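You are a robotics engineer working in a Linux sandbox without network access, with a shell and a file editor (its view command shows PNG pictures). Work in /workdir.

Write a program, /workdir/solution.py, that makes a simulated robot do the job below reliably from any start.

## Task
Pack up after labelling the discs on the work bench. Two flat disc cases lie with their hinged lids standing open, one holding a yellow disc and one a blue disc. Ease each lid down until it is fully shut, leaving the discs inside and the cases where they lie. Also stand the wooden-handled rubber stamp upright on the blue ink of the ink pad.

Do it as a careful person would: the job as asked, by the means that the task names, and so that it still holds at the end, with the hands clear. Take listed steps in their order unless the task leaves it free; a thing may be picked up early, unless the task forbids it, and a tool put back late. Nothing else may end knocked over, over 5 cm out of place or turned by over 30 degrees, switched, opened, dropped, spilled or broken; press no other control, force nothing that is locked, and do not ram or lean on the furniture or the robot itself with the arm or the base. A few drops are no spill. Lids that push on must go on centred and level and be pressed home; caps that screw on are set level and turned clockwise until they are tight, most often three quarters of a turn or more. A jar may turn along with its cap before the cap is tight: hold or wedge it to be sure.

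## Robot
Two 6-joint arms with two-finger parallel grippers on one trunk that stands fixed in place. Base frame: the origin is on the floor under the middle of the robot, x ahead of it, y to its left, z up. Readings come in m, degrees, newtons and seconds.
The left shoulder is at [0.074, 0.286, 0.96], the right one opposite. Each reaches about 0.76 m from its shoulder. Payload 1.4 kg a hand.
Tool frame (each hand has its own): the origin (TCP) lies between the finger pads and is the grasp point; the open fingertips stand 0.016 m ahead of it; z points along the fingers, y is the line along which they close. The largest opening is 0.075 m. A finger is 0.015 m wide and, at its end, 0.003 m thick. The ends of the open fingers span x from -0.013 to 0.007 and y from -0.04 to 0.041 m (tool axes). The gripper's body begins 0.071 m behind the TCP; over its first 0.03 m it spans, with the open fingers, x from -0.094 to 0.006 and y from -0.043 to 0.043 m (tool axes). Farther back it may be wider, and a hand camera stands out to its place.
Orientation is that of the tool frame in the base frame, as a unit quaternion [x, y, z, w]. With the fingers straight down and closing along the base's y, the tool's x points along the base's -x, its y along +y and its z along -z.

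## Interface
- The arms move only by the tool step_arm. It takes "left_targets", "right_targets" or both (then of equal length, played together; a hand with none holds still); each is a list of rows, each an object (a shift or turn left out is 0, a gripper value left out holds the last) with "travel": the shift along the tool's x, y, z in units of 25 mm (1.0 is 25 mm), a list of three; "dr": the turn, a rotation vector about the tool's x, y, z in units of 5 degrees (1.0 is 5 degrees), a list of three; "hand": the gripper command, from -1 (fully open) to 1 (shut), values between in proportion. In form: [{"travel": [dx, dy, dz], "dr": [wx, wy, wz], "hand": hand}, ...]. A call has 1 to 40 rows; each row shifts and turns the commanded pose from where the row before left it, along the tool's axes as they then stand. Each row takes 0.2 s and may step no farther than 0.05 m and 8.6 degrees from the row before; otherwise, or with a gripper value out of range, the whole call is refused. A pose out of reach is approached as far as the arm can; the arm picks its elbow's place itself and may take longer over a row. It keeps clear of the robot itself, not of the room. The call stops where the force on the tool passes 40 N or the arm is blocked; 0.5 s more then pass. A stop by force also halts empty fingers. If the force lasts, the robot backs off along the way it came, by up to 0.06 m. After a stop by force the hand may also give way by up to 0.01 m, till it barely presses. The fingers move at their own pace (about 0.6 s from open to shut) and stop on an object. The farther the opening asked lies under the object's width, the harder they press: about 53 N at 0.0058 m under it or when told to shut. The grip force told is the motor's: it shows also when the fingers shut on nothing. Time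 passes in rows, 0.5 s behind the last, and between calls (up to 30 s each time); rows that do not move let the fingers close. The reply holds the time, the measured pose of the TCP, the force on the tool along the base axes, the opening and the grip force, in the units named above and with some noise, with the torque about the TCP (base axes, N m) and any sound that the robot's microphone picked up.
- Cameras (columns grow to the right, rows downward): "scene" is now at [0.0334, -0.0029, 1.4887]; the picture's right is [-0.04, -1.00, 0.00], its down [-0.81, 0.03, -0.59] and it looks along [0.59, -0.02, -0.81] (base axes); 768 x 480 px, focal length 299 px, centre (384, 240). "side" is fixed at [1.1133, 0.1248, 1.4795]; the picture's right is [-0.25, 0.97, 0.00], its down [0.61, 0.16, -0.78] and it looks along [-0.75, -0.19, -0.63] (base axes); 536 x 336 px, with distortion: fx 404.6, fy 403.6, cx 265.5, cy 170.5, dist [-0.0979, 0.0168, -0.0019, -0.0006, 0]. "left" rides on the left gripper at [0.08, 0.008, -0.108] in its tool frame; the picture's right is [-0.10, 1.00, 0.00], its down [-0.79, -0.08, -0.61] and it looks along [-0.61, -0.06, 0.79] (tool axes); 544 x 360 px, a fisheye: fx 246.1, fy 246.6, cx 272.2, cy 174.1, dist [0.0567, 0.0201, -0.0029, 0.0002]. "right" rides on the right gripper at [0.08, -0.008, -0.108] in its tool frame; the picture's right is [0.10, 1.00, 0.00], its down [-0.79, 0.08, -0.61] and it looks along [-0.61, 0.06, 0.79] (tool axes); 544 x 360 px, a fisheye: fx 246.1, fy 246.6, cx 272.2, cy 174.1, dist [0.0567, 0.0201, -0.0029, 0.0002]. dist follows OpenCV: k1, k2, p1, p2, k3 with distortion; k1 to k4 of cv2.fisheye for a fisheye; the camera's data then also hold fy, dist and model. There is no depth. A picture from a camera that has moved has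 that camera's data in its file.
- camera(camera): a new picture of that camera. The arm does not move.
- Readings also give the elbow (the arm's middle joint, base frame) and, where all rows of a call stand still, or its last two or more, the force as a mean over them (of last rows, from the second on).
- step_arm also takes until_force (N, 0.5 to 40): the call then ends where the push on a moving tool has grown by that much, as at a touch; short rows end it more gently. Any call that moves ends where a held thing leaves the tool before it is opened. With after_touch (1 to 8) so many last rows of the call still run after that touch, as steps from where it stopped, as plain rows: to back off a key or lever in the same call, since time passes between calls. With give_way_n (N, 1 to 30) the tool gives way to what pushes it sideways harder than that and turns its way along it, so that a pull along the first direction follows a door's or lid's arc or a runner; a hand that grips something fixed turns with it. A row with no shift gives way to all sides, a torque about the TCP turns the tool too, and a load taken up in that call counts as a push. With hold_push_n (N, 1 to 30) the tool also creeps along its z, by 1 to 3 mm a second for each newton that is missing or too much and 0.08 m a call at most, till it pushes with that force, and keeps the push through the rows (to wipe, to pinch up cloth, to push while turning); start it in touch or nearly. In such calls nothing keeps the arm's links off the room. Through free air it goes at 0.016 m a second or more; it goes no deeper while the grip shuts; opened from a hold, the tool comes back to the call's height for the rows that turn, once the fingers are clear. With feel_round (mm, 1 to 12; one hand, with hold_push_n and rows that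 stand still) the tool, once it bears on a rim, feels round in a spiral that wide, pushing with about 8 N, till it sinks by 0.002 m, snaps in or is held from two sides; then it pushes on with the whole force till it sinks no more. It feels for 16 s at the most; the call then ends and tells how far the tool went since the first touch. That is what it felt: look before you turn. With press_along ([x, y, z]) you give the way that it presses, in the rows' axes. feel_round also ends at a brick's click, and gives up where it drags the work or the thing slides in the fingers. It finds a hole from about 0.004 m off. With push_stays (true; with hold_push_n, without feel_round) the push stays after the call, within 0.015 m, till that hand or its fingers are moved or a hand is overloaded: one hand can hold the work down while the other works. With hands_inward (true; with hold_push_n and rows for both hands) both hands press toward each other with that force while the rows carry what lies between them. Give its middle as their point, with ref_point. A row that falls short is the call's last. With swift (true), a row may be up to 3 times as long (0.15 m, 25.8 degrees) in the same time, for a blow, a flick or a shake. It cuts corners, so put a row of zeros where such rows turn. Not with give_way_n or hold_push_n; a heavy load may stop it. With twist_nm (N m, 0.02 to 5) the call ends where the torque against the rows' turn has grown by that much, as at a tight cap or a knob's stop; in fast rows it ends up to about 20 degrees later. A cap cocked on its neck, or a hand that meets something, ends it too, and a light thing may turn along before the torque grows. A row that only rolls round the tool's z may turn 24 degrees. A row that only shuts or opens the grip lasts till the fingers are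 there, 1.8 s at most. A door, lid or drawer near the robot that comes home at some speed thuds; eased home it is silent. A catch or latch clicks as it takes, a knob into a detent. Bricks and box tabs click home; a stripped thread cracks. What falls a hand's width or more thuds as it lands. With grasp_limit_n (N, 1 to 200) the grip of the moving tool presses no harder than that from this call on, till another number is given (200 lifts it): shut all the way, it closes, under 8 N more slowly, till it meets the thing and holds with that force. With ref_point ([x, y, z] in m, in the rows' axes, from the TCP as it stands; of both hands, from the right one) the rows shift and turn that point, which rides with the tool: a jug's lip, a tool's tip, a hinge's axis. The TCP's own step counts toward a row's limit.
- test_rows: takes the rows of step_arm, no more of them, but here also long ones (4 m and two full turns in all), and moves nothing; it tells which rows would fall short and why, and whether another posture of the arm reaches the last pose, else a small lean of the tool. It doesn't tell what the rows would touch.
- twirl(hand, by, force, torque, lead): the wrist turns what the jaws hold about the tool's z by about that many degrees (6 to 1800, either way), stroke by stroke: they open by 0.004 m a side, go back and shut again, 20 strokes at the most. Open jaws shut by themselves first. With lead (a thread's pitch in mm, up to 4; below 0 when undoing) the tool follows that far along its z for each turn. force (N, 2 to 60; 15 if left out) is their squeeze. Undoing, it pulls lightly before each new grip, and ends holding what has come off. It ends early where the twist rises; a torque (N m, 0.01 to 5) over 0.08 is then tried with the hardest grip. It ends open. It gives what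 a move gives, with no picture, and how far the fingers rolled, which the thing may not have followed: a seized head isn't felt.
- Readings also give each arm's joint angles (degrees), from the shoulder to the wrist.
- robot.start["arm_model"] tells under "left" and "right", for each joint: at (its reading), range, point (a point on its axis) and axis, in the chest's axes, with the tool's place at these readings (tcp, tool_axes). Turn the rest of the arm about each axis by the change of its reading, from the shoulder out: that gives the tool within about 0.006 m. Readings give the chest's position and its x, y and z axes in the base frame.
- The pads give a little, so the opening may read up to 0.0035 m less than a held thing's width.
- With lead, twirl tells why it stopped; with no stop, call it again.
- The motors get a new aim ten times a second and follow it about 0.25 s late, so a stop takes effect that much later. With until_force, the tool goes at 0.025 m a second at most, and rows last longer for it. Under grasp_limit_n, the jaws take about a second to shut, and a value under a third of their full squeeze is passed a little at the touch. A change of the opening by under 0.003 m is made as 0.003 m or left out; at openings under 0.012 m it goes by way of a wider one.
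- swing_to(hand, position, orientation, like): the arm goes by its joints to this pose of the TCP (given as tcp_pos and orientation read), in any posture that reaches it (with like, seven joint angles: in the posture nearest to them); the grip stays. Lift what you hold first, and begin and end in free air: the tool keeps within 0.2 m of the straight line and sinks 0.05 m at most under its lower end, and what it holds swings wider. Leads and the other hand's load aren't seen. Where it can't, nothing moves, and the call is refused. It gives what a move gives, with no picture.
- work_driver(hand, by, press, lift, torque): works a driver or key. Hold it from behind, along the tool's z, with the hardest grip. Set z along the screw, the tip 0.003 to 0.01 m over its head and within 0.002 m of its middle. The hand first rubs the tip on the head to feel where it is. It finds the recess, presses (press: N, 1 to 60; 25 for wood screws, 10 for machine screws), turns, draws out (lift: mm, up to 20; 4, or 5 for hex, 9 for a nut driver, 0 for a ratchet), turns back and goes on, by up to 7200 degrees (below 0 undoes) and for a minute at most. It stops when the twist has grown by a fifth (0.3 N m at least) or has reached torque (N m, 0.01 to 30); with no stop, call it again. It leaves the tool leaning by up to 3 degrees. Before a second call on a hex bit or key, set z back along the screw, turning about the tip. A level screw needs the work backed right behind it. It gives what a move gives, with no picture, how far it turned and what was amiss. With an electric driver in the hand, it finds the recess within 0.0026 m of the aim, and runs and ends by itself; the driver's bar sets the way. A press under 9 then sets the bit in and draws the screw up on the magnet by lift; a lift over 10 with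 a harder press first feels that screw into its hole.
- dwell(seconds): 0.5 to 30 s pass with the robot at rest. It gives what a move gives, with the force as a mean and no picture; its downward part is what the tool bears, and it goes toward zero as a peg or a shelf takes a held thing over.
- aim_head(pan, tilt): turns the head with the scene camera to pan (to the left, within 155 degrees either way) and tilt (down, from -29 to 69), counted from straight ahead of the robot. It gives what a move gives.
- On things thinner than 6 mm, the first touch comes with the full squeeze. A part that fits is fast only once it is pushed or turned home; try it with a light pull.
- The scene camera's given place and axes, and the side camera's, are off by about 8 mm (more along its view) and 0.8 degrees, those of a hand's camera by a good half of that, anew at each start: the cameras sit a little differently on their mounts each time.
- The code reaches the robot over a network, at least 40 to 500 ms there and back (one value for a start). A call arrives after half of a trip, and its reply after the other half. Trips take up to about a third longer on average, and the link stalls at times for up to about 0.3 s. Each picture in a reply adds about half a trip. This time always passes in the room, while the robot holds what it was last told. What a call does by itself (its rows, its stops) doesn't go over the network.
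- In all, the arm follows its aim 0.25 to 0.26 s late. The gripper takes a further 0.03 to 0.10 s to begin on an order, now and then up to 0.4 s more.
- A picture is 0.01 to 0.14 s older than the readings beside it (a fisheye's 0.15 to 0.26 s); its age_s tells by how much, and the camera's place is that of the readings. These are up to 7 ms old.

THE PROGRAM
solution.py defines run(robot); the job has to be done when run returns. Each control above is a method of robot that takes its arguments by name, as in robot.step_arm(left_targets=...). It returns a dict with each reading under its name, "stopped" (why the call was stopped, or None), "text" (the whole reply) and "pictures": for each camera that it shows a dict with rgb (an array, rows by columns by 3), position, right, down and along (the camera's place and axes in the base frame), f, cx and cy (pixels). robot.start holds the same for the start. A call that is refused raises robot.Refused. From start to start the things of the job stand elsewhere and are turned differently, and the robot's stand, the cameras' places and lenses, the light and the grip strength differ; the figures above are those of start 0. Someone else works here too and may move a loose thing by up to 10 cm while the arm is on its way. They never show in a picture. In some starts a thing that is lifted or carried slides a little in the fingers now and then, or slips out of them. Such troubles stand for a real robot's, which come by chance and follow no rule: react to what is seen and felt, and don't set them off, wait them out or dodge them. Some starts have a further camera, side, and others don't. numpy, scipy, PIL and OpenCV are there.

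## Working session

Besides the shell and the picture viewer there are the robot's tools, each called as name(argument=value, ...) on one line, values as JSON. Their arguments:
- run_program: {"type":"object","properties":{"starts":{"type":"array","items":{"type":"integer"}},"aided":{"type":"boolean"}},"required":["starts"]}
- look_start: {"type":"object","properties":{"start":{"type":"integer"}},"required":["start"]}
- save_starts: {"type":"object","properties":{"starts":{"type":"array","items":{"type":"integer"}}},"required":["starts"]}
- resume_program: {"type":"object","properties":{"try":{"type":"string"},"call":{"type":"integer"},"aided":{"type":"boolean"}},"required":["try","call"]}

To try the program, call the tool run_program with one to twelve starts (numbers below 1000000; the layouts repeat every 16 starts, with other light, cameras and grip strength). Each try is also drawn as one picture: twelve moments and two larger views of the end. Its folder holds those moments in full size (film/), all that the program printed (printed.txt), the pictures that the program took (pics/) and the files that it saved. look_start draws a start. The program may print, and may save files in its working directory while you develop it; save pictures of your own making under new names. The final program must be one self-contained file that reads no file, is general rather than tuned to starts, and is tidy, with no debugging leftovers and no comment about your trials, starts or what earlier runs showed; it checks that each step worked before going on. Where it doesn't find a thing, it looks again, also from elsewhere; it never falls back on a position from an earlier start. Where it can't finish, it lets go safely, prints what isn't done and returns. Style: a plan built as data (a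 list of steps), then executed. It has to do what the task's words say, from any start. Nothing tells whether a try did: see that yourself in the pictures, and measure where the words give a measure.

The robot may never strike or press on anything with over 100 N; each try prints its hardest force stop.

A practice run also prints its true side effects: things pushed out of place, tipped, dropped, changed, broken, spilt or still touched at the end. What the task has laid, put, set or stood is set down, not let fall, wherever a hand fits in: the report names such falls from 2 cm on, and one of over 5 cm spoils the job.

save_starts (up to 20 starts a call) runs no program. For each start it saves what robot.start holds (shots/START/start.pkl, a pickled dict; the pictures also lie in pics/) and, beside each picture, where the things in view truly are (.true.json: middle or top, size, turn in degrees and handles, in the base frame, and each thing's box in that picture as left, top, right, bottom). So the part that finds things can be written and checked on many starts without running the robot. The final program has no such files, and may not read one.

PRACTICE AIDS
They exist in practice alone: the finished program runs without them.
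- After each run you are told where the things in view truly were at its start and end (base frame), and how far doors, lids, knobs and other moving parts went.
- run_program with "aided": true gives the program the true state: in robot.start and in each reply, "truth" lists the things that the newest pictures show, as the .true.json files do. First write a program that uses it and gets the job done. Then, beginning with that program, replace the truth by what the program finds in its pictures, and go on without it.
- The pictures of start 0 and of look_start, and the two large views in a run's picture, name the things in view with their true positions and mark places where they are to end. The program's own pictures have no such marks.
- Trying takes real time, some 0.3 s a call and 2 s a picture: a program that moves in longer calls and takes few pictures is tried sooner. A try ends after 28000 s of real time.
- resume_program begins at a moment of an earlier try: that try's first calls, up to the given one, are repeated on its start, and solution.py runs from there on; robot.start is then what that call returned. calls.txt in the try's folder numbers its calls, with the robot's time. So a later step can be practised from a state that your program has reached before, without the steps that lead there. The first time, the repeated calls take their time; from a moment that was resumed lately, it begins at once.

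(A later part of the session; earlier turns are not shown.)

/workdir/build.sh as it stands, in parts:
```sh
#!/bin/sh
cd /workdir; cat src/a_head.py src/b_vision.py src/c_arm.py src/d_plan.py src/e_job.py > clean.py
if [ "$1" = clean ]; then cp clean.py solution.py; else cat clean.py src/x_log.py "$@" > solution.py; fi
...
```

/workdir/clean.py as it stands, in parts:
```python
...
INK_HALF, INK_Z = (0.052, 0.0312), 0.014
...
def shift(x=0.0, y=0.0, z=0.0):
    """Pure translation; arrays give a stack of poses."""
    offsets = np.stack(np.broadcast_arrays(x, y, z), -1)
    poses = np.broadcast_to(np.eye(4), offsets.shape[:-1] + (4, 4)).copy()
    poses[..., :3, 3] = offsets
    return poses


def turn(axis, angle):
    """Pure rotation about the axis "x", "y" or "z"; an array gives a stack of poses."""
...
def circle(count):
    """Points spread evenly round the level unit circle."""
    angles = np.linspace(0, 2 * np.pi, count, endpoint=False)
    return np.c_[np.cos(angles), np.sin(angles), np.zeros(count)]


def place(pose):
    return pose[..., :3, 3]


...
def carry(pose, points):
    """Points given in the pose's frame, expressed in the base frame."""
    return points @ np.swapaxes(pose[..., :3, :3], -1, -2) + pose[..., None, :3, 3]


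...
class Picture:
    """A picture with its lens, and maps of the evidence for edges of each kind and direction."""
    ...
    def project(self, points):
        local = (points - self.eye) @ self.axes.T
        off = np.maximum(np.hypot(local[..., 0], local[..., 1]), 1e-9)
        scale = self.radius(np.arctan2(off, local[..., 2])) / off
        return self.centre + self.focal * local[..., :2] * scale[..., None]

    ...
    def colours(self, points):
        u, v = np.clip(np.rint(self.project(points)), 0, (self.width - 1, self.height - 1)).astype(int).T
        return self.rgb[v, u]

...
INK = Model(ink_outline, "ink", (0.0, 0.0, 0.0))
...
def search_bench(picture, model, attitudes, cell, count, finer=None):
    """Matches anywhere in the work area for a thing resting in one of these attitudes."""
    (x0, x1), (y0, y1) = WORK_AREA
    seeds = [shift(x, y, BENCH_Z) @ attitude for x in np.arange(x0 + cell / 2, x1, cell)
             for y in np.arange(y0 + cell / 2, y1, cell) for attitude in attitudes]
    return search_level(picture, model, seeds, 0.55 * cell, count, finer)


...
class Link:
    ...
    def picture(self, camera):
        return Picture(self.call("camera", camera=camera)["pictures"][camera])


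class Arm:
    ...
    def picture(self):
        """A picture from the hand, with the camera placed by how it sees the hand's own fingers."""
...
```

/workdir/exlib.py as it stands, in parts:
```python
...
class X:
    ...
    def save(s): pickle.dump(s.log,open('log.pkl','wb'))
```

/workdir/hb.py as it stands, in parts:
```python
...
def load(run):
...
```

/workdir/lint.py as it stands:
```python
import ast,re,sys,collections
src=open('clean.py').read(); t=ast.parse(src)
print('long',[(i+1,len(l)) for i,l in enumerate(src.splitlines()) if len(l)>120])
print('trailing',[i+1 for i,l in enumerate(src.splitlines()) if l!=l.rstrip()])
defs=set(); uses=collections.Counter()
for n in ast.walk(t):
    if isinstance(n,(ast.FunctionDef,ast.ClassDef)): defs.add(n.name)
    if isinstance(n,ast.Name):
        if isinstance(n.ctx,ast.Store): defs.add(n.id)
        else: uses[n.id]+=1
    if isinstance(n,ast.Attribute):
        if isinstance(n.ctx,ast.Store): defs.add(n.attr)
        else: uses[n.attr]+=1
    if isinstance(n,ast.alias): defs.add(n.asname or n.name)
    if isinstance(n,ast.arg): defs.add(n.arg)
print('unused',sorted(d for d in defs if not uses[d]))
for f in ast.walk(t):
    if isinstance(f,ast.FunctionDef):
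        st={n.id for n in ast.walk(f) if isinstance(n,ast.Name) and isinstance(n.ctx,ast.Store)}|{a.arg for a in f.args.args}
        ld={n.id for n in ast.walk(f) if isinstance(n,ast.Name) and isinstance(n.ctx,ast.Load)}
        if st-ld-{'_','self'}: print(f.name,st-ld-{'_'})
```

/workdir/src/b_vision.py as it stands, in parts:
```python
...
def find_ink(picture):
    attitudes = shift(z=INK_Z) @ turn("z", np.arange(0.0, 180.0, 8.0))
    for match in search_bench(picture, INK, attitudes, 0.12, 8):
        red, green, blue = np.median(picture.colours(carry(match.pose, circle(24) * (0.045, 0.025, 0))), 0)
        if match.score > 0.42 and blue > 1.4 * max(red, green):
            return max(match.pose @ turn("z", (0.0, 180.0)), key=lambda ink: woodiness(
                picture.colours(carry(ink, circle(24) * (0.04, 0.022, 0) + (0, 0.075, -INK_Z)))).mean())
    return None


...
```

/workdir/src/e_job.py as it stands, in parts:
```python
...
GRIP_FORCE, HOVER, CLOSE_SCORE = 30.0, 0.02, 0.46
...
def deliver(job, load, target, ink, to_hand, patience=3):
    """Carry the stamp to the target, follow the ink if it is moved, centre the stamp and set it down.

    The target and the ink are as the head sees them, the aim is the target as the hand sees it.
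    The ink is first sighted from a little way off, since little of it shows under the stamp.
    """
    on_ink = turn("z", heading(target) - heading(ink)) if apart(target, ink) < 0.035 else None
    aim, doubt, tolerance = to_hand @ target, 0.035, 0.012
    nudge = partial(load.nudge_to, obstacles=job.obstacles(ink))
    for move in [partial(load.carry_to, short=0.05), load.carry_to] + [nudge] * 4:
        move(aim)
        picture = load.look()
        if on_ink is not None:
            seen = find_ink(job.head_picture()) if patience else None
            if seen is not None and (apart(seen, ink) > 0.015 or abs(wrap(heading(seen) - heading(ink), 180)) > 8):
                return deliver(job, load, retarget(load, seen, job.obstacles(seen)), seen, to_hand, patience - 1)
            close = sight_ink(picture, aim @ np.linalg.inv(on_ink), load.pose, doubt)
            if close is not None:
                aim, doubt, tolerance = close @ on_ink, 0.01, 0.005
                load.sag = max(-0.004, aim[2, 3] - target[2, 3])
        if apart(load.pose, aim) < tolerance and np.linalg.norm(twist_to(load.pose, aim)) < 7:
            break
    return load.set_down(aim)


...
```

View /workdir/runs/030_start82/film.png

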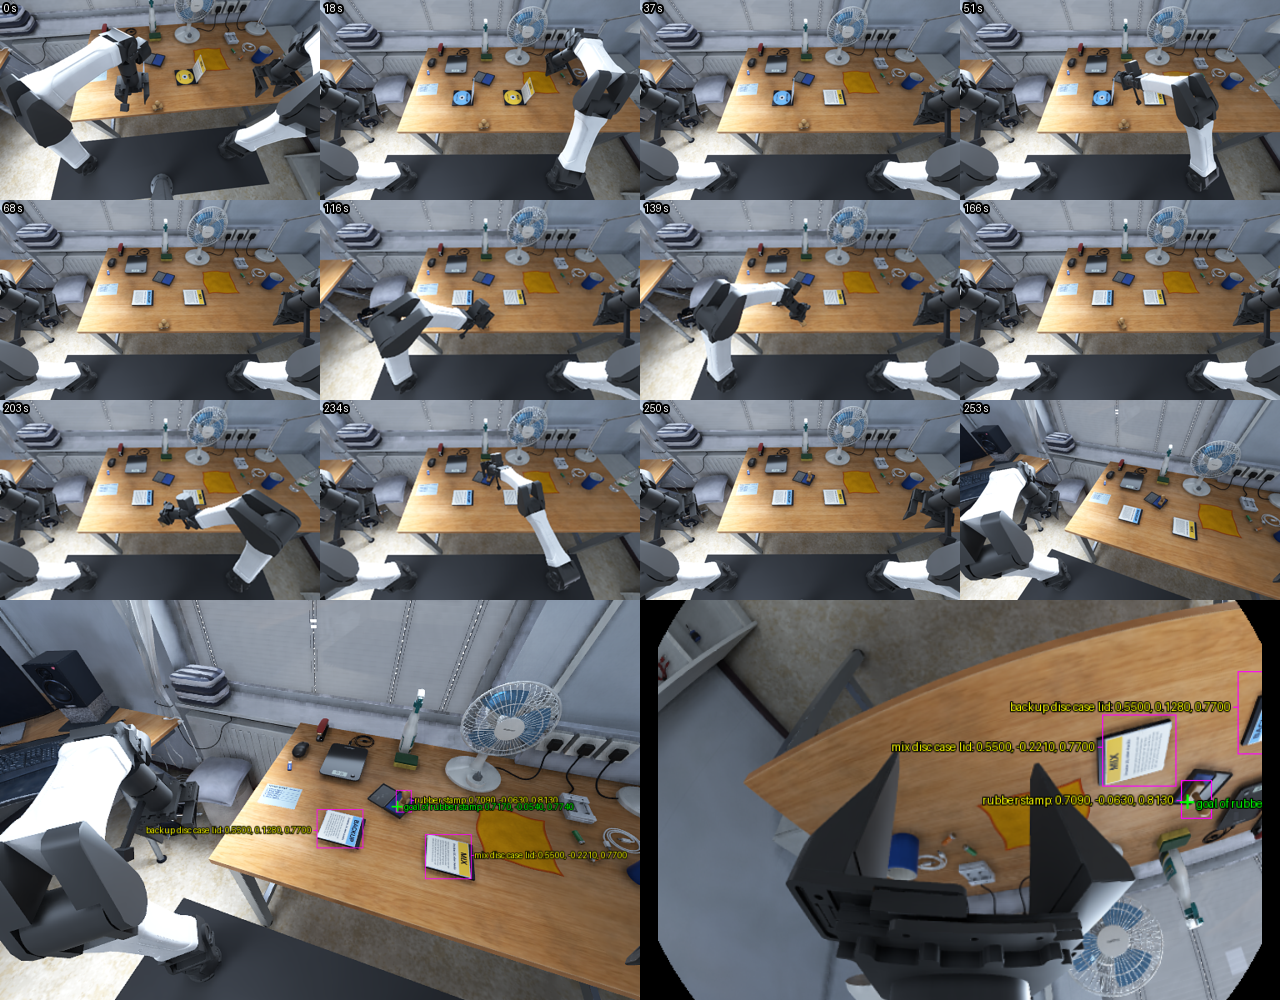

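```bash
cd /workdir && sed -n 300,365p src/b_vision.py | head -5; grep -n "def ink_outline" -A12 src/b_vision.py; grep -c "find_ink None" runs/02[89]_*/rep.txt runs/030_*/rep.txt | grep -v ":0"; cat vfull.py; ls runs/030_start82 runs/030_start82/pics
```

```text
    """Polish a match by random search on the edge evidence across its outline.

    freedom holds how far the pose may be from the prior one: three shifts and three turns.
    """
    rng = np.random.default_rng(0)
214:def ink_outline(eye):
215-    x, y = INK_HALF
216-    return loop(rectangle((-x, x), (-y, y), 0), eye, max(0.003, np.linalg.norm(eye) / 200))
217-
218-
219-def disc_outline(eye):
220-    return loop(circle(60) * DISC_RADIUS + (0, 0, DISC_Z), eye, 1.0)
221-
222-
223-def open_case_outline(eye):
224-    """Tray and disc, as far as the standing lid leaves them in sight, and the lid."""
225-    (x0, y0, _), (x1, y1, _) = CASE_BOX
226-    spacing = max(0.004, np.linalg.norm(eye) / 150)
runs/028_start60/rep.txt:1
runs/028_start61/rep.txt:1
runs/028_start62/rep.txt:2
runs/028_start63/rep.txt:1
runs/028_start65/rep.txt:1
runs/028_start66/rep.txt:1
runs/028_start68/rep.txt:1
runs/028_start69/rep.txt:1
runs/028_start70/rep.txt:1
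runs/028_start71/rep.txt:1
runs/029_start62/rep.txt:1
runs/029_start70/rep.txt:1
runs/029_start73/rep.txt:1
runs/029_start75/rep.txt:2
runs/029_start77/rep.txt:5
runs/029_start78/rep.txt:1
runs/029_start79/rep.txt:1
runs/030_start77/rep.txt:1
runs/030_start82/rep.txt:4
runs/030_start84/rep.txt:1
runs/030_start85/rep.txt:1
runs/030_start86/rep.txt:1
runs/030_start87/rep.txt:1
runs/030_start89/rep.txt:1
runs/030_start91/rep.txt:3
from vlog import *
from PIL import Image
ims=[]
for a in sys.argv[1:]:
  run,ids=a.split(':'); ids=[int(x) for x in ids.split(',')]
  for i,pic,k,rd,cam in fits(run):
    if i in ids:
        P=Picture(pic); P.eye=k['eye']; P.axes=k['axes']
        im=cv2.resize(np.ascontiguousarray(pic['rgb'])[:200,90:460],None,fx=2,fy=2,interpolation=cv2.INTER_CUBIC)
        for u,v in trace(P,INK if k['model']=='ink' else STAMP,k['pose'])[1]: cv2.circle(im,(int(round(2*(u-90)+.5)),int(round(2*v+.5))),1,(0,255,0),-1)
        cv2.putText(im,f"{run} {i} {k['score']:.2f}",(5,390),0,0.5,(255,255,255),1); ims.append(im)
while len(ims)%2: ims.append(0*ims[0])
Image.fromarray(np.vstack([np.hstack(ims[i:i+2]) for i in range(0,len(ims),2)]).astype(np.uint8)).save('pics/a.png')
runs/030_start82:
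calls.txt
film
film.png
log.pkl
pics
printed.txt
rep.txt
solution.py

runs/030_start82/pics:
000_left.json
000_left.png
000_right.json
000_right.png
000_scene.json
000_scene.png
000_side.json
000_side.png
001_left.json
001_left.png
002_right.json
002_right.png
007_scene.json
007_scene.png
011_scene.json
011_scene.png
013_scene.json
013_scene.png
020_scene.json
020_scene.png
021_scene.json
021_scene.png
025_scene.json
025_scene.png
027_scene.json
027_scene.png
033_scene.json
033_scene.png
034_scene.json
034_scene.png
038_left.json
038_left.png
042_left.json
042_left.png
045_left.json
045_left.png
050_left.json
050_left.png
053_left.json
053_left.png
057_left.json
057_left.png
061_left.json
061_left.png
064_left.json
064_left.png
096_scene.json
096_scene.png
097_scene.json
097_scene.png
101_right.json
101_right.png
104_right.json
104_right.png
107_right.json
107_right.png
110_right.json
110_right.png
114_right.json
114_right.png
119_right.json
119_right.png
124_right.json
124_right.png
125_scene.json
125_scene.png
128_right.json
128_right.png
129_scene.json
129_scene.png
144_scene.json
144_scene.png
146_scene.json
146_scene.png
148_scene.json
148_scene.png
150_scene.json
150_scene.png
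151_scene.json
151_scene.png
152_scene.json
152_scene.png
154_scene.json
154_scene.png
```

```bash
cd /workdir && cat vlog.py; ls runs | cut -c1-3 | uniq -c | tr '\n' ' '; cat > i1.py <<'E'
import sys,glob,pickle,os
sys.path.insert(0,'/workdir')
from clean import *
np.set_printoptions(precision=2,suppress=True,linewidth=200)
out=[]
for d in sorted(glob.glob('runs/02[4-9]_*')+glob.glob('runs/030_*')):
    if not os.path.exists(d+'/log.pkl'): continue
    if 'stands on the ink' not in open(d+'/printed.txt').read(): continue
    log=pickle.load(open(d+'/log.pkl','rb'))
    last=max(i for i,(n,k,r) in enumerate(log) if n=='step_arm')
    pics=[r['pictures']['scene'] for n,k,r in log[last:] if n=='camera' and k['camera']=='scene']
    seen=set(); row=[]
    for p in pics:
        key=tuple(np.round(p['along'],1))
        if key in seen: continue
        seen.add(key)
        P=Picture(p)
        attitudes = shift(z=INK_Z) @ turn("z", np.arange(0.0, 180.0, 8.0))
        m=search_bench(P, INK, attitudes, 0.12, 8)
        res=[]
        for match in m[:8]:
            r,g,b=np.median(P.colours(carry(match.pose, circle(24) * (0.045, 0.025, 0))), 0)
            res.append((match.score,b/max(r,g),place(match.pose)[:2]))
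        good=[x for x in res if x[1]>1.4]
        row.append('%.2f/%.2f'%good[0][:2] if good else 'none(%.2f/%.2f)'%res[0][:2])
        out.append((d,p))
    print(d,row,flush=True)
pickle.dump(out,open('fin.pkl','wb'))
E
python3 i1.py
```

```text
from vt import *
def fits(run):
    L=pickle.load(open(f'runs/{run}/log.pkl','rb')); pic=None; out=[]; rd={}
    for i,(n,k,r) in enumerate(L):
        if n=='note': out.append((i,pic,k,dict(rd),cam))
        else:
            rd.update({a:b for a,b in r.items() if a!='pictures'})
            if n=='camera' and k['camera'] in ('left','right'): pic=r['pictures'][k['camera']]; cam=k['camera']
    return out
if __name__=='__main__':
    ims=[]
    sel=[int(a) for a in sys.argv[2:]]
    for i,pic,k,rd,cam in fits(sys.argv[1]):
        if sel and not sel[0]<=i<=sel[1]: continue
        P=Picture(pic); P.eye=k.get('eye',P.eye); P.axes=k.get('axes',P.axes)
        ims.append(draw(P,[(STAMP if k['model']!='ink' else INK,k['pose'])],300,f"{i} {k['score']:.2f}"))
    sheet(ims,5)
      1 002       1 003       4 004       1 005       2 006       1 007       1 008       8 009       2 012       6 013       9 014       3 015       1 016       8 017      10 018       1 019       8 020       8 021       1 022      12 023      10 024       6 025       8 026       6 027      12 028      12 029      12 030 runs/024_start203 ['0.54/1.58']
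runs/024_start205 ['0.59/1.79']
runs/024_start208 ['0.66/1.64']
runs/024_start209 ['0.71/1.66']
runs/024_start217 ['0.58/1.76']
runs/024_start220 ['0.62/1.68']
runs/025_start212 ['0.55/1.72']
runs/025_start214 ['0.68/1.73']
runs/025_start215 ['0.46/1.78']
runs/025_start218 ['0.55/1.55']
runs/025_start221 ['0.56/1.90']
runs/026_start203 ['0.53/1.52']
runs/026_start214 ['0.65/1.81']
runs/026_start222 ['0.58/1.80']
runs/026_start223 ['0.71/1.71']
runs/026_start224 ['0.66/1.71']
runs/026_start225 ['0.71/1.69']
runs/026_start226 ['0.59/1.66']
runs/027_start222 ['0.58/1.82']
runs/027_start228 ['0.56/1.73']
runs/027_start229 ['0.62/1.59']
runs/027_start230 ['0.64/1.70']
runs/027_start231 ['0.55/1.74']
runs/027_start233 ['0.53/1.84']
runs/028_start60 ['0.62/1.65']
runs/028_start61 ['0.61/1.85']
runs/028_start63 ['0.63/1.69']
runs/028_start64 ['0.68/1.57']
runs/028_start65 ['0.67/1.53']
runs/028_start66 ['0.62/1.70']
runs/028_start67 ['0.60/1.71']
runs/028_start68 ['0.58/1.79']
runs/028_start69 ['0.59/1.61']
runs/028_start70 ['0.55/1.56']
runs/028_start71 ['0.58/1.70']
runs/029_start62 ['0.59/1.70']
runs/029_start70 ['0.58/1.42']
runs/029_start72 ['0.60/1.82']
runs/029_start73 ['0.57/1.63']
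runs/029_start74 ['0.65/1.66']
runs/029_start75 ['0.58/1.63']
runs/029_start76 ['0.60/1.70']
runs/029_start77 ['0.58/1.75']
runs/029_start78 ['0.61/1.82']
runs/029_start79 ['0.63/1.45']
runs/029_start80 ['0.68/1.75']
runs/029_start81 ['0.72/1.56']
runs/030_start77 ['0.56/1.75']
runs/030_start82 ['none(0.54/1.37)', 'none(0.57/1.33)', '0.54/1.43']
runs/030_start83 ['0.62/1.82']
runs/030_start84 ['0.56/1.72']
runs/030_start85 ['0.55/1.61']
runs/030_start86 ['0.55/1.62']
runs/030_start87 ['0.50/1.59']
runs/030_start88 ['0.58/1.68']
runs/030_start89 ['0.59/1.71']
runs/030_start90 ['0.62/1.72']
runs/030_start91 ['0.58/1.66']
runs/030_start92 ['0.64/1.68']
```

```bash
cd /workdir && cat data.py | head -50; ls shots | tr '\n' ' '; python3 - <<'E'
import pickle,numpy as np,cv2
from PIL import Image
out=pickle.load(open('fin.pkl','rb'))
import sys; sys.path.insert(0,'.')
from clean import *
ims=[]
for d,p in out:
    if d.endswith(('start82','029_start70','029_start79','start83')):
        P=Picture(p)
        m=search_bench(P, INK, shift(z=INK_Z) @ turn("z", np.arange(0.0, 180.0, 8.0)), 0.12, 8)[0]
        u,v=P.project(place(m.pose)).astype(int)
        im=cv2.resize(np.clip(P.rgb[v-30:v+30,u-40:u+40],0,255).astype(np.uint8),None,fx=5,fy=5,interpolation=cv2.INTER_CUBIC)
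        for a,b in P.project(carry(m.pose, circle(24) * (0.045, 0.025, 0))): cv2.circle(im,(int((a-u+40)*5+2),int((b-v+30)*5+2)),1,(0,255,0),-1)
        ims.append(im)
Image.fromarray(np.vstack([np.hstack(ims[:3]),np.hstack(ims[3:6])])).save('pics/a.png')
E
```

```text
import pickle,glob,numpy as np
def shots(run):
    """yield (tag, note, picture data, readings, truth) of a logged run"""
    L=pickle.load(open(run+'/log.pkl','rb')); T={}; rd={}; note=None; out=[]
    for n,k,r in L:
        if n=='note': note=k; continue
        for t in r.get('truth',[]) or []: T[t['name']+('/top' if 'top' in t else '')]=t
        rd.update({a:b for a,b in r.items() if a.startswith(('left_','right_','time'))})
        if n=='camera':
            out.append(dict(tag=note['tag'] if note else None,note=note,cam=k['camera'],pic=r['pictures'][k['camera']],rd=dict(rd),T=dict(T),run=run)); note=None
    return out
0 1 10 100 101 102 103 104 105 106 107 108 109 11 110 111 112 113 114 115 116 117 118 119 12 120 121 122 123 124 125 126 127 128 129 13 130 131 132 133 134 135 136 137 138 139 14 15 2 3 4 5 6 7 8 9 
```

View /workdir/pics/a.png

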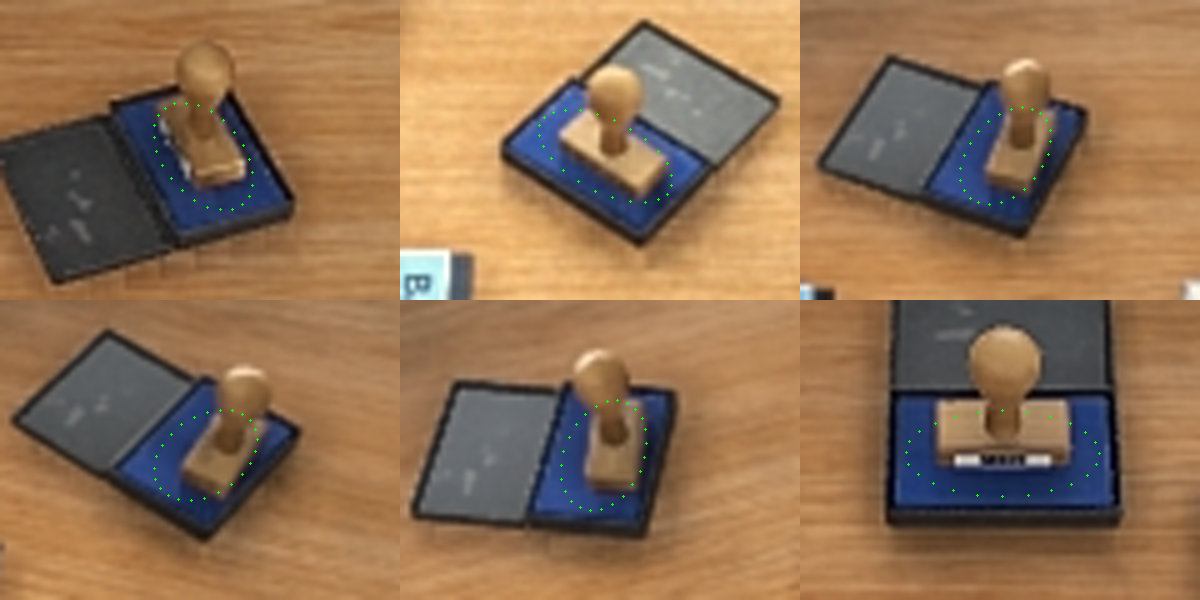

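```bash
cd /workdir && cat > i2.py <<'E'
import sys,glob,pickle,os,json
sys.path.insert(0,'/workdir')
from clean import *
from multiprocessing import Pool
cv2.setNumThreads(1)
np.set_printoptions(precision=2,suppress=True,linewidth=200)
def one(a):
    d,p=a
    P=Picture(p)
    m=search_bench(P, INK, shift(z=INK_Z) @ turn("z", np.arange(0.0, 180.0, 8.0)), 0.12, 8)
    res=[]
    for match in m:
        c=P.colours(carry(match.pose, circle(24) * (0.045, 0.025, 0)))
        r,g,b=np.median(c,0)
        ratio=c[:,2]/(c[:,:2].max(1)+1e-6)
        res.append((match.score,b/max(r,g),np.percentile(ratio,70),*place(match.pose)[:2]))
    return d,np.array(res)
items=pickle.load(open('fin.pkl','rb'))
for d in sorted(glob.glob('runs/02[89]_*')+glob.glob('runs/030_*')):
    log=pickle.load(open(d+'/log.pkl','rb'))
    pics=[r['pictures']['scene'] for n,k,r in log if n=='camera' and k['camera']=='scene']
    items+= [(d+'#%d'%i,p) for i,p in enumerate(pics[:-1])]
with Pool(2) as pool: R=pool.map(one,items)
pickle.dump(R,open('i2.pkl','wb'))
E
time OMP_NUM_THREADS=1 python3 i2.py; python3 - <<'E'
import pickle,numpy as np
np.set_printoptions(precision=2,suppress=True,linewidth=200)
R=pickle.load(open('/workdir/i2.pkl','rb'))
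fin={d:r[0,3:] for d,r in R if '#' not in d}
T=[];F=[]
for d,r in R:
    k=d.split('#')[0]
    if k not in fin: continue
    true=np.linalg.norm(r[:,3:]-fin[k],axis=1)<0.04
    if true.any(): T.append((d,r[true][0]))
    for x in r[~true]:
        if x[0]>0.36: F.append((d,x))
t=np.array([x for d,x in T if x[0]>0.42]); print(len(t),np.percentile(t[:,:3],[0,1,5,50],axis=0))
for d,x in sorted(T,key=lambda a:a[1][2])[:10]: print('T',d,x)
for d,x in sorted(F,key=lambda a:-a[1][2])[:25]: print('F',d,x,fin[d.split('#')[0]])
E
```

```text
537 [[0.42 0.92 1.47]
 [0.45 1.23 1.74]
 [0.5  1.46 1.77]
 [0.72 1.81 1.85]]
T runs/029_start77#17 [ 0.24  1.    1.07  0.63 -0.03]
T runs/029_start79#9 [ 0.28  1.03  1.29  0.59 -0.03]
T runs/028_start65#9 [ 0.44  1.09  1.47  0.6  -0.1 ]
T runs/029_start75#9 [ 0.27  1.46  1.51  0.64 -0.08]
T runs/028_start66#11 [ 0.33  1.12  1.52  0.72 -0.04]
T runs/028_start63#9 [ 0.35  1.33  1.56  0.62 -0.02]
T runs/029_start73#5 [ 0.32  0.97  1.56  0.69 -0.05]
T runs/030_start77#9 [ 0.33  1.44  1.62  0.63 -0.03]
T runs/030_start86#6 [ 0.27  1.09  1.63  0.71 -0.03]
T runs/030_start87#5 [0.35 1.12 1.65 0.63 0.03]
F runs/028_start63#2 [0.4  1.31 1.34 0.51 0.14] [ 0.62 -0.03]
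F runs/030_start84#5 [0.41 1.31 1.34 0.52 0.15] [ 0.69 -0.03]
F runs/028_start63#1 [0.39 1.31 1.33 0.51 0.14] [ 0.62 -0.03]
F runs/028_start63#2 [0.4  1.31 1.33 0.51 0.14] [ 0.62 -0.03]
F runs/028_start66#6 [0.37 1.19 1.33 0.55 0.11] [ 0.73 -0.04]
F runs/028_start63#4 [0.38 1.31 1.32 0.51 0.14] [ 0.62 -0.03]
F runs/028_start66#6 [0.37 1.19 1.32 0.55 0.11] [ 0.73 -0.04]
F runs/028_start66#6 [0.37 1.19 1.32 0.55 0.11] [ 0.73 -0.04]
F runs/028_start63#0 [0.39 1.32 1.32 0.51 0.14] [ 0.62 -0.03]
F runs/028_start63#0 [0.39 1.32 1.32 0.51 0.14] [ 0.62 -0.03]
F runs/028_start63#1 [0.39 1.32 1.32 0.51 0.14] [ 0.62 -0.03]
F runs/030_start83#4 [0.42 1.3  1.32 0.52 0.19] [ 0.57 -0.  ]
F runs/028_start63#3 [0.38 1.31 1.32 0.51 0.14] [ 0.62 -0.03]
F runs/029_start81#0 [0.38 1.3  1.32 0.53 0.15] [ 0.62 -0.08]
F runs/030_start84#6 [0.39 1.3  1.32 0.52 0.15] [ 0.69 -0.03]
F runs/029_start70#5 [0.36 1.3  1.32 0.56 0.15] [ 0.76 -0.08]
F runs/030_start84#5 [0.4  1.31 1.32 0.5  0.17] [ 0.69 -0.03]
F runs/030_start84#5 [0.41 1.31 1.32 0.5  0.17] [ 0.69 -0.03]
F runs/028_start63#3 [0.38 1.31 1.32 0.51 0.14] [ 0.62 -0.03]
F runs/028_start63#4 [0.39 1.32 1.32 0.51 0.14] [ 0.62 -0.03]
F runs/029_start81#3 [0.39 1.29 1.31 0.53 0.15] [ 0.62 -0.08]
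F runs/028_start66#5 [0.42 1.25 1.31 0.58 0.13] [ 0.73 -0.04]
F runs/030_start84#6 [0.39 1.3  1.31 0.5  0.17] [ 0.69 -0.03]
F runs/029_start70#5 [0.36 1.29 1.31 0.56 0.14] [ 0.76 -0.08]
F runs/029_start70#5 [0.39 1.29 1.31 0.57 0.14] [ 0.76 -0.08]
real	3m52.535s
user	7m10.698s
sys	0m24.894s
```

```bash
cd /workdir && python3 - <<'E'
p='src/b_vision.py'; s=open(p).read()
old='''        red, green, blue = np.median(picture.colours(carry(match.pose, circle(24) * (0.045, 0.025, 0))), 0)
        if match.score > 0.42 and blue > 1.4 * max(red, green):
'''
new='''        red, green, blue = picture.colours(carry(match.pose, circle(24) * (0.045, 0.025, 0))).T
        if match.score > 0.42 and np.mean(blue > 1.5 * np.maximum(red, green)) > 0.3:
'''
assert old in s
open(p,'w').write(s.replace(old,new))
E
./build.sh; python3 vfull.py 030_start82:118,120,124,126; sed -n 122,140p runs/030_start82/calls.txt | cut -c1-220
```

```text
1394 solution.py
122 242.5 s camera
123 244.6 s aim_head
124 244.8 s camera
125 247.0 s aim_head
126 247.1 s camera
127 249.8 s aim_head
128 249.9 s camera
129 250.5 s camera
130 251.0 s camera
131 253.1 s aim_head
132 253.2 s camera
```

View /workdir/pics/a.png

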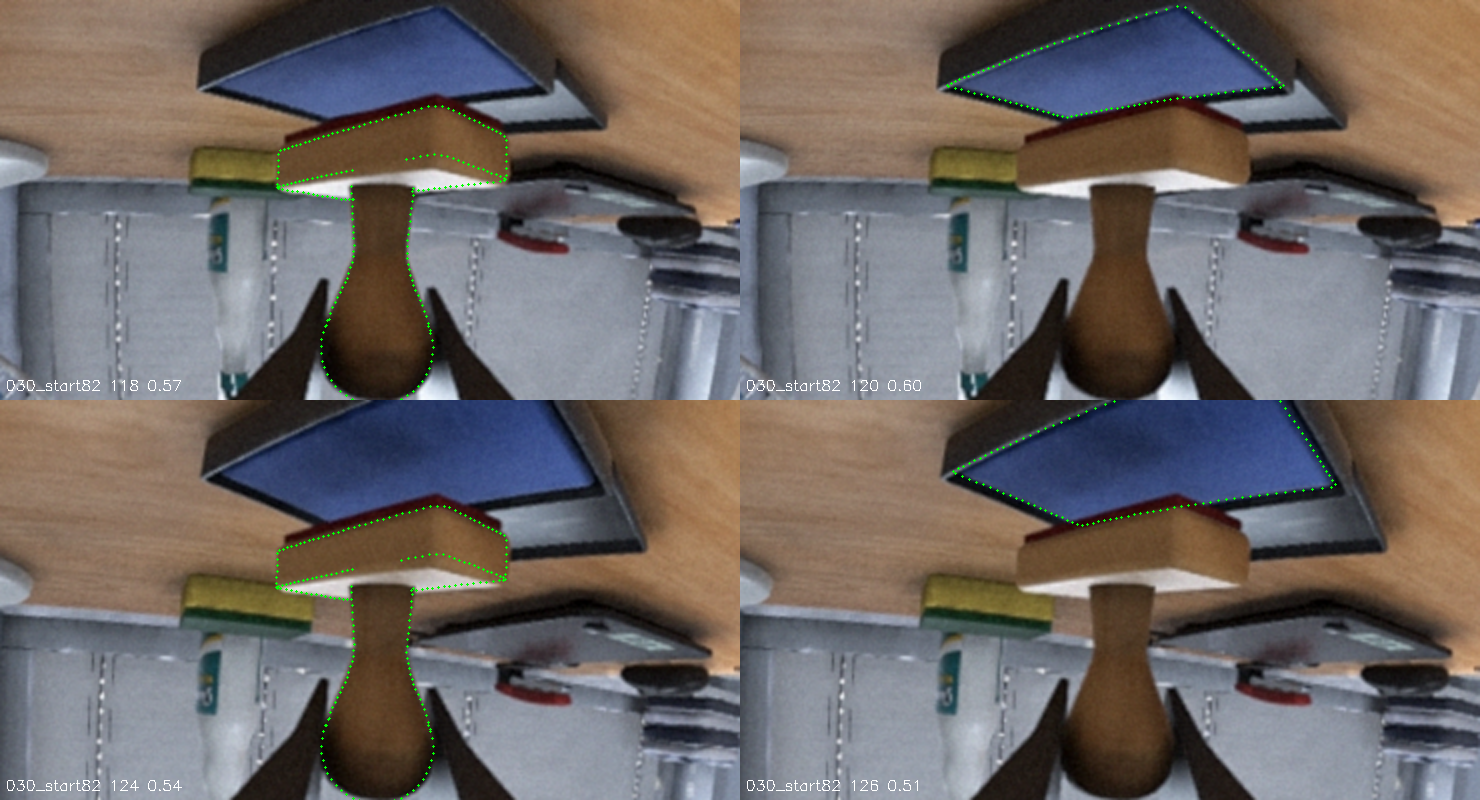

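```bash
cd /workdir && cat > i3.py <<'E'
import sys,glob,pickle,os,re
sys.path.insert(0,'/workdir')
from clean import *
np.set_printoptions(precision=1,suppress=True,linewidth=200)
rows=[]
for d in sorted(glob.glob('runs/02[3-9]_*')+glob.glob('runs/03*_*')):
    if not os.path.exists(d+'/log.pkl'): continue
    log=pickle.load(open(d+'/log.pkl','rb'))
    lines=open(d+'/rep.txt').read().splitlines()
    for j,l in enumerate(lines):
        if 'touch_down True' not in l: continue
        if not ('search_near' in lines[j-1] and 'ink d' in lines[j-1]): continue
        i=int(re.search(r'#(\d+)',lines[j-1]).group(1))
        notes=[k for n,k,r in log[:i+1] if n=='note']
        ink=notes[-1]; st=notes[-2]
        if ink['score']<0.42: continue
        nxt=[x for x in lines[j+1:j+6] if 'find_stamp_on_ink' in x or 'find_ink (' in x]
        if len(nxt)<2 or 'None' in nxt[1] or 'on_ink' not in nxt[1]: continue
        hi=float(re.search(r'h(-?\d+)',nxt[0]).group(1))
        fx,fy,fz,fh=map(float,re.search(r'\((-?\d+) (-?\d+) (-?\d+) h(-?\d+)',nxt[1]).groups())
        F=(turn('z',hi)[:2,:2]@(fx,fy))
        look=[x for x in lines[:j] if ' look ' in x][-1]
        lp=np.array(list(map(float,re.search(r'pose \((-?\d+) (-?\d+) (-?\d+)',look).groups())))/1000
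        off=lp-place(ink['pose'])
        n=ink['pose'][:3,2]
        a=off[:2]*1000; b=(off-n*(off@n))[:2]*1000
        free=place(st['pose'])-place(ink['pose']); c=(free-n*(free@n))[:2]*1000
        # lean of the stamp against the ink
        rel=(st['pose'][:3,2]-n)[:2]
        rows.append((d,F,a,b,c,rel))
        print(d,'final',F,'flat',a,'normal',b,'free',c,'lean',np.degrees(rel))
F,a,b,c,rel=(np.array([r[i] for r in rows]) for i in range(1,6))
for nm,x in (('none',0*a),('flat',a),('normal',b),('free',c)):
    e=F-x; print(nm,'mean',e.mean(0),'sd',e.std(0))
X=np.c_[np.r_[a[:,0],a[:,1]],np.r_[(b-a)[:,0],(b-a)[:,1]],np.degrees(np.r_[rel[:,0],rel[:,1]]),np.r_[np.ones(len(a)),np.zeros(len(a))]]
y=np.r_[F[:,0],F[:,1]]; w=np.linalg.lstsq(X,y,rcond=None)[0]; print(np.round(w,2).tolist(),(y-X@w).std())
E
python3 i3.py
```

```text
runs/023_start200 final [9.3 5.5] flat [-1.9  1.6] normal [-1.6  2.5] free [-2.1  2.2] lean [1.7 1.2]
runs/023_start202 final [5.8 0.8] flat [-0.8  0.7] normal [0.7 2.4] free [0.5 2.8] lean [2.  2.5]
runs/023_start204 final [ 7.9 -3.4] flat [-2.7  1. ] normal [-1.9 -0. ] free [-1.5 -0. ] lean [ 0.9 -2.3]
runs/023_start205 final [17.8 10.3] flat [-0.5  3.4] normal [1.2 4.5] free [1.4 4.1] lean [-1.1  0.7]
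runs/023_start205 final [19.5  4.6] flat [4.6 3.8] normal [1.  2.4] free [0.8 2.5] lean [-5.6 -4. ]
runs/023_start205 final [20.5  4.5] flat [-0.8 -3.8] normal [-0.4 -3.6] free [-0.5 -3.6] lean [0.7 1.3]
runs/023_start205 final [14.   1.7] flat [-3.1  1.5] normal [-1.1  2.5] free [-0.9  2.3] lean [2.1 1. ]
runs/023_start206 final [8.9 3.2] flat [-3.  -1.2] normal [-2.5 -0.5] free [-2.1 -0.2] lean [0.9 1.2]
runs/023_start207 final [5.4 2.1] flat [-2.2  0.7] normal [-2.8 -0.9] free [-2.5 -0.9] lean [-0.1  0.4]
runs/023_start208 final [ 4.8 -3.3] flat [-1.2 -4.9] normal [-2.1 -4.8] free [-1.8 -4.6] lean [-0.4  0.1]
runs/023_start209 final [11.8 24.2] flat [ 1.  -0.6] normal [ 0.8 -0.9] free [ 1.1 -0.6] lean [1.3 2.4]
runs/023_start210 final [ 5.4 -2.6] flat [ 1.6 -2.5] normal [ 2.  -2.8] free [ 1.6 -2.5] lean [-0.   0.6]
runs/023_start211 final [ 7.  -0.8] flat [0.9 4.2] normal [0.8 5. ] free [1.2 4.6] lean [-0.4  1.2]
runs/024_start203 final [ 7.1 -0.5] flat [-0.9 -2.4] normal [-1.1 -2. ] free [-0.9 -1.9] lean [0.4 0.2]
runs/024_start205 final [10.7  2.7] flat [ 0.2 -0.2] normal [ 0.9 -0.5] free [ 0.5 -0.7] lean [-1.   0.5]
runs/024_start208 final [0.3 3. ] flat [-1.4 -0.8] normal [-2.  -0.5] free [-1.5 -0.3] lean [-1.4  0.6]
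runs/024_start209 final [7.1 1.4] flat [3.8 0.6] normal [2.  0.4] free [1.9 0.4] lean [-3.1 -1.1]
runs/024_start217 final [3.9 3.2] flat [-3.3  2.3] normal [-3.3  2.5] free [-3.7  2.3] lean [ 1.6 -0.6]
runs/024_start220 final [3.7 3.5] flat [0.3 0.9] normal [0.6 0.8] free [0.5 1.1] lean [0.4 0. ]
runs/025_start212 final [10.3  1.6] flat [2.3 0.2] normal [ 4.  -0.3] free [ 3.8 -0.3] lean [-2.8 -0.1]
runs/025_start218 final [3.1 4. ] flat [-1.4  2.4] normal [-0.1  3.2] free [-0.3  3.5] lean [ 1.4 -0.8]
runs/025_start221 final [11.1  1.3] flat [ 1.  -0.2] normal [ 2.  -0.9] free [ 2.4 -1.4] lean [ 1.1 -0.6]
runs/026_start203 final [ 4.8 -2.4] flat [-1.8 -2.8] normal [-1.4 -3.5] free [-0.9 -3.1] lean [1.1 1. ]
runs/026_start214 final [-0.3 -2.2] flat [ 0.8 -1.1] normal [ 0.6 -2.4] free [ 0.8 -2.7] lean [0.1 0.2]
runs/026_start222 final [10.6  5.8] flat [-3.4  0.3] normal [-2.9  1.7] free [-3.4  1.3] lean [0.2 0.2]
runs/026_start223 final [-4.2 -0.5] flat [-4.5 -0. ] normal [-5.3 -2.4] free [-5.  -2.9] lean [-1.4 -0.3]
runs/026_start224 final [-1.1 -0.9] flat [-3.5 -0.8] normal [-3.1 -1.3] free [-2.6 -1.4] lean [1.1 0.2]
runs/026_start225 final [-3.2 -1.7] flat [ 1.3 -0.5] normal [ 0.8 -0.6] free [ 0.7 -0.8] lean [-0.6 -0. ]
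runs/026_start226 final [6.7 4.5] flat [3.3 4.1] normal [3.5 3.1] free [3.2 2.7] lean [ 1.3 -0.2]
runs/027_start222 final [ 5.  -0.9] flat [0.5 0.2] normal [0.4 0.6] free [0.7 0.3] lean [-0.2  0.9]
runs/027_start228 final [13.9 -1.7] flat [ 2.6 -1. ] normal [ 4.5 -1.3] free [ 5.  -1.4] lean [-1.2 -0. ]
runs/027_start228 final [ 5.9 -1.6] flat [ 4.8 -1.7] normal [ 4.2 -2.4] free [ 4.1 -2.3] lean [-0.6  0.4]
runs/027_start229 final [-0.6  0.8] flat [-1.8  2. ] normal [-3.4  0.7] free [-3.1  0.8] lean [-2.5 -2.6]
runs/027_start230 final [-0.1  3.2] flat [-0.3  3.7] normal [-0.2  3.6] free [0.  3.8] lean [1.1 0.5]
runs/027_start231 final [6.1 1.7] flat [2.9 0.6] normal [2.8 0.4] free [3.2 0.3] lean [-0.4 -0.3]
runs/027_start233 final [ 1.  -0.3] flat [-0.1 -1.8] normal [-0.  -3.1] free [-0.3 -2.9] lean [-0.3 -1.8]
runs/028_start60 final [-1.4  0.3] flat [1.  1.5] normal [-2.   0.6] free [-1.6  0.6] lean [-0.2 -0.1]
runs/028_start61 final [5.5 2.6] flat [1.4 3.7] normal [1.9 2. ] free [2.3 1.6] lean [-0.2 -1.2]
runs/028_start63 final [-1.  2.] flat [-1.7  2.3] normal [-2.8 -1.1] free [-2.7 -0.7] lean [-1.5 -1.5]
runs/028_start64 final [ 1.7 -2.2] flat [-2.2 -4. ] normal [-2.4 -4.3] free [-2.6 -4.3] lean [ 0.8 -0.1]
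runs/028_start65 final [-5.2 -1.5] flat [-3.5 -2.7] normal [-4.4 -3. ] free [-4.7 -2.6] lean [ 0.2 -0.2]
runs/028_start66 final [-2.3 -5.5] flat [-1.4 -1.9] normal [-2.1 -3.9] free [-2.2 -3.4] lean [0.1 0. ]
runs/028_start67 final [ 6.  -1.9] flat [-0.4 -0.3] normal [-0.4  0.3] free [-0.6  0.3] lean [-0.1 -0.4]
runs/028_start68 final [3.1 0.6] flat [-1.7  0.1] normal [-1.1 -3.1] free [-1.2 -3. ] lean [ 4.3 -3.6]
runs/028_start69 final [ 0.4 -2.2] flat [-1.1  0.5] normal [-2.5 -0.1] free [-2.2 -0.4] lean [ 0.1 -0. ]
runs/028_start70 final [-11.1  -7.5] flat [-4.4 -2.1] normal [-4.4 -3.1] free [-4.2 -2.8] lean [ 1.8 -0.7]
runs/028_start71 final [4.  0.9] flat [0.4 0.4] normal [0.5 1. ] free [0.6 1. ] lean [-0.1  0.9]
runs/029_start62 final [4.  0.2] flat [-2.3 -0.6] normal [-2.2 -0.5] free [-1.9 -0.9] lean [0.1 0.1]
runs/029_start70 final [-1.   2.8] flat [-4.2 -0.1] normal [-4.3 -0.8] free [-4.6 -1.2] lean [5.8 2. ]
runs/029_start72 final [ 5.1 -0.3] flat [2.1 0.2] normal [2.1 0.5] free [2.4 0.1] lean [-0.8  0.3]
runs/029_start73 final [-2.5 -1.3] flat [-2.6 -1.2] normal [-2.3 -2.5] free [-1.9 -2.5] lean [-0.1 -1.1]
runs/029_start74 final [-1.6 -2.7] flat [-2.6 -1.1] normal [-1.7 -0.5] free [-1.3 -0.5] lean [0.5 1.2]
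runs/029_start75 final [-1.3  1.5] flat [-1.3  3.6] normal [-2.   2.4] free [-2.3  2.2] lean [-0.4 -0.6]
runs/029_start76 final [0.2 3.6] flat [1.2 3.8] normal [-1.1  3.1] free [-1.4  2.8] lean [-0.3  0.6]
runs/029_start77 final [11.8 15.4] flat [-11.1   3. ] normal [-11.   2.] free [-10.7   2.3] lean [ 4.  -0.1]
runs/029_start77 final [ 3.4 -1.1] flat [-2. -2.] normal [ 0.6 -1.2] free [ 0.8 -0.8] lean [3.  1.5]
runs/029_start78 final [ 4.1 -1.9] flat [-2.2 -1.7] normal [-2.  -1.5] free [-1.8 -1.7] lean [-0.3  0.1]
runs/029_start79 final [-8.1 -3.8] flat [-10.   -6.1] normal [-10.3  -7.9] free [-10.3  -7.5] lean [-0.2 -0.9]
runs/029_start80 final [3.3 3.7] flat [-1.   1.6] normal [-1.2  1.7] free [-1.6  1.3] lean [1.1 0.5]
runs/029_start81 final [0.2 3. ] flat [-0.4  0.4] normal [-0.9  0.1] free [-0.4 -0.4] lean [0.6 1.4]
runs/030_start77 final [1.  0.3] flat [-2.7 -0.1] normal [-2.4 -1.1] free [-2.1 -1.3] lean [ 0.4 -2.2]
runs/030_start82 final [-5.5 -7.4] flat [-3.7  0.2] normal [-5.4 -2.3] free [-6.7 -5. ] lean [-0.3  4.3]
runs/030_start83 final [ 2. -0.] flat [0.3 3.1] normal [0.2 3.8] free [0.5 3.8] lean [-0.4  1.8]
runs/030_start84 final [-2.1 -0.7] flat [0.6 0.4] normal [ 0.9 -1.8] free [ 1.5 -1.3] lean [-1.7 -0.5]
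runs/030_start85 final [2.2 0.4] flat [1.5 2.2] normal [-0.1  1.9] free [0.8 1.9] lean [-4.1 -1.1]
runs/030_start86 final [-0.6 -1.3] flat [-0.2 -0.4] normal [ 0.2 -1.6] free [ 0.9 -1.7] lean [ 1.6 -0.6]
runs/030_start87 final [3.1 1.8] flat [0.4 1.1] normal [0.6 1.9] free [0.2 1.9] lean [-0.2  1.1]
runs/030_start88 final [ 3.2 -1.6] flat [ 0.8 -2.7] normal [ 0.3 -2.8] free [ 0.3 -2.7] lean [-0.4 -0.7]
runs/030_start89 final [-4.4 -0.8] flat [-1.7 -1.1] normal [-1.5 -1.7] free [-0.5 -1.6] lean [-2.5 -0. ]
runs/030_start90 final [-0.2 -2.8] flat [-2.4  0.9] normal [-1.4  1.8] free [-1.3  1.6] lean [ 0.7 -0.3]
runs/030_start91 final [-2.9 -1.2] flat [-1.5 -0.2] normal [-2.6 -2. ] free [-2.4 -2.4] lean [ 0.4 -0.3]
runs/030_start92 final [-0.5  0.9] flat [0.3 0.3] normal [-0.9 -0.3] free [-1.1 -0.1] lean [0.3 0.5]
none mean [3.5 0.9] sd [6.  4.4]
flat mean [4.4 0.8] sd [5.7 4.1]
normal mean [4.5 1.2] sd [5.4 4. ]
free mean [4.4 1.2] sd [5.5 3.9]
[0.83, 1.01, 0.13, 4.32] 4.788919931624719
```

```bash
cd /workdir && python3 - <<'E'
p='src/e_job.py'; s=open(p).read()
old='''                aim, doubt, tolerance = close @ on_ink, 0.01, 0.005
'''
new='''                aim = shift(*HOVER * close[:2, 2]) @ close @ on_ink  # the ink's normal is the true plumb line
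                doubt, tolerance = 0.01, 0.005
'''
assert old in s
open(p,'w').write(s.replace(old,new))
E
./build.sh; python3 lint.py
```

```text
1395 solution.py
long []
trailing []
unused ['_', '__init__']
```

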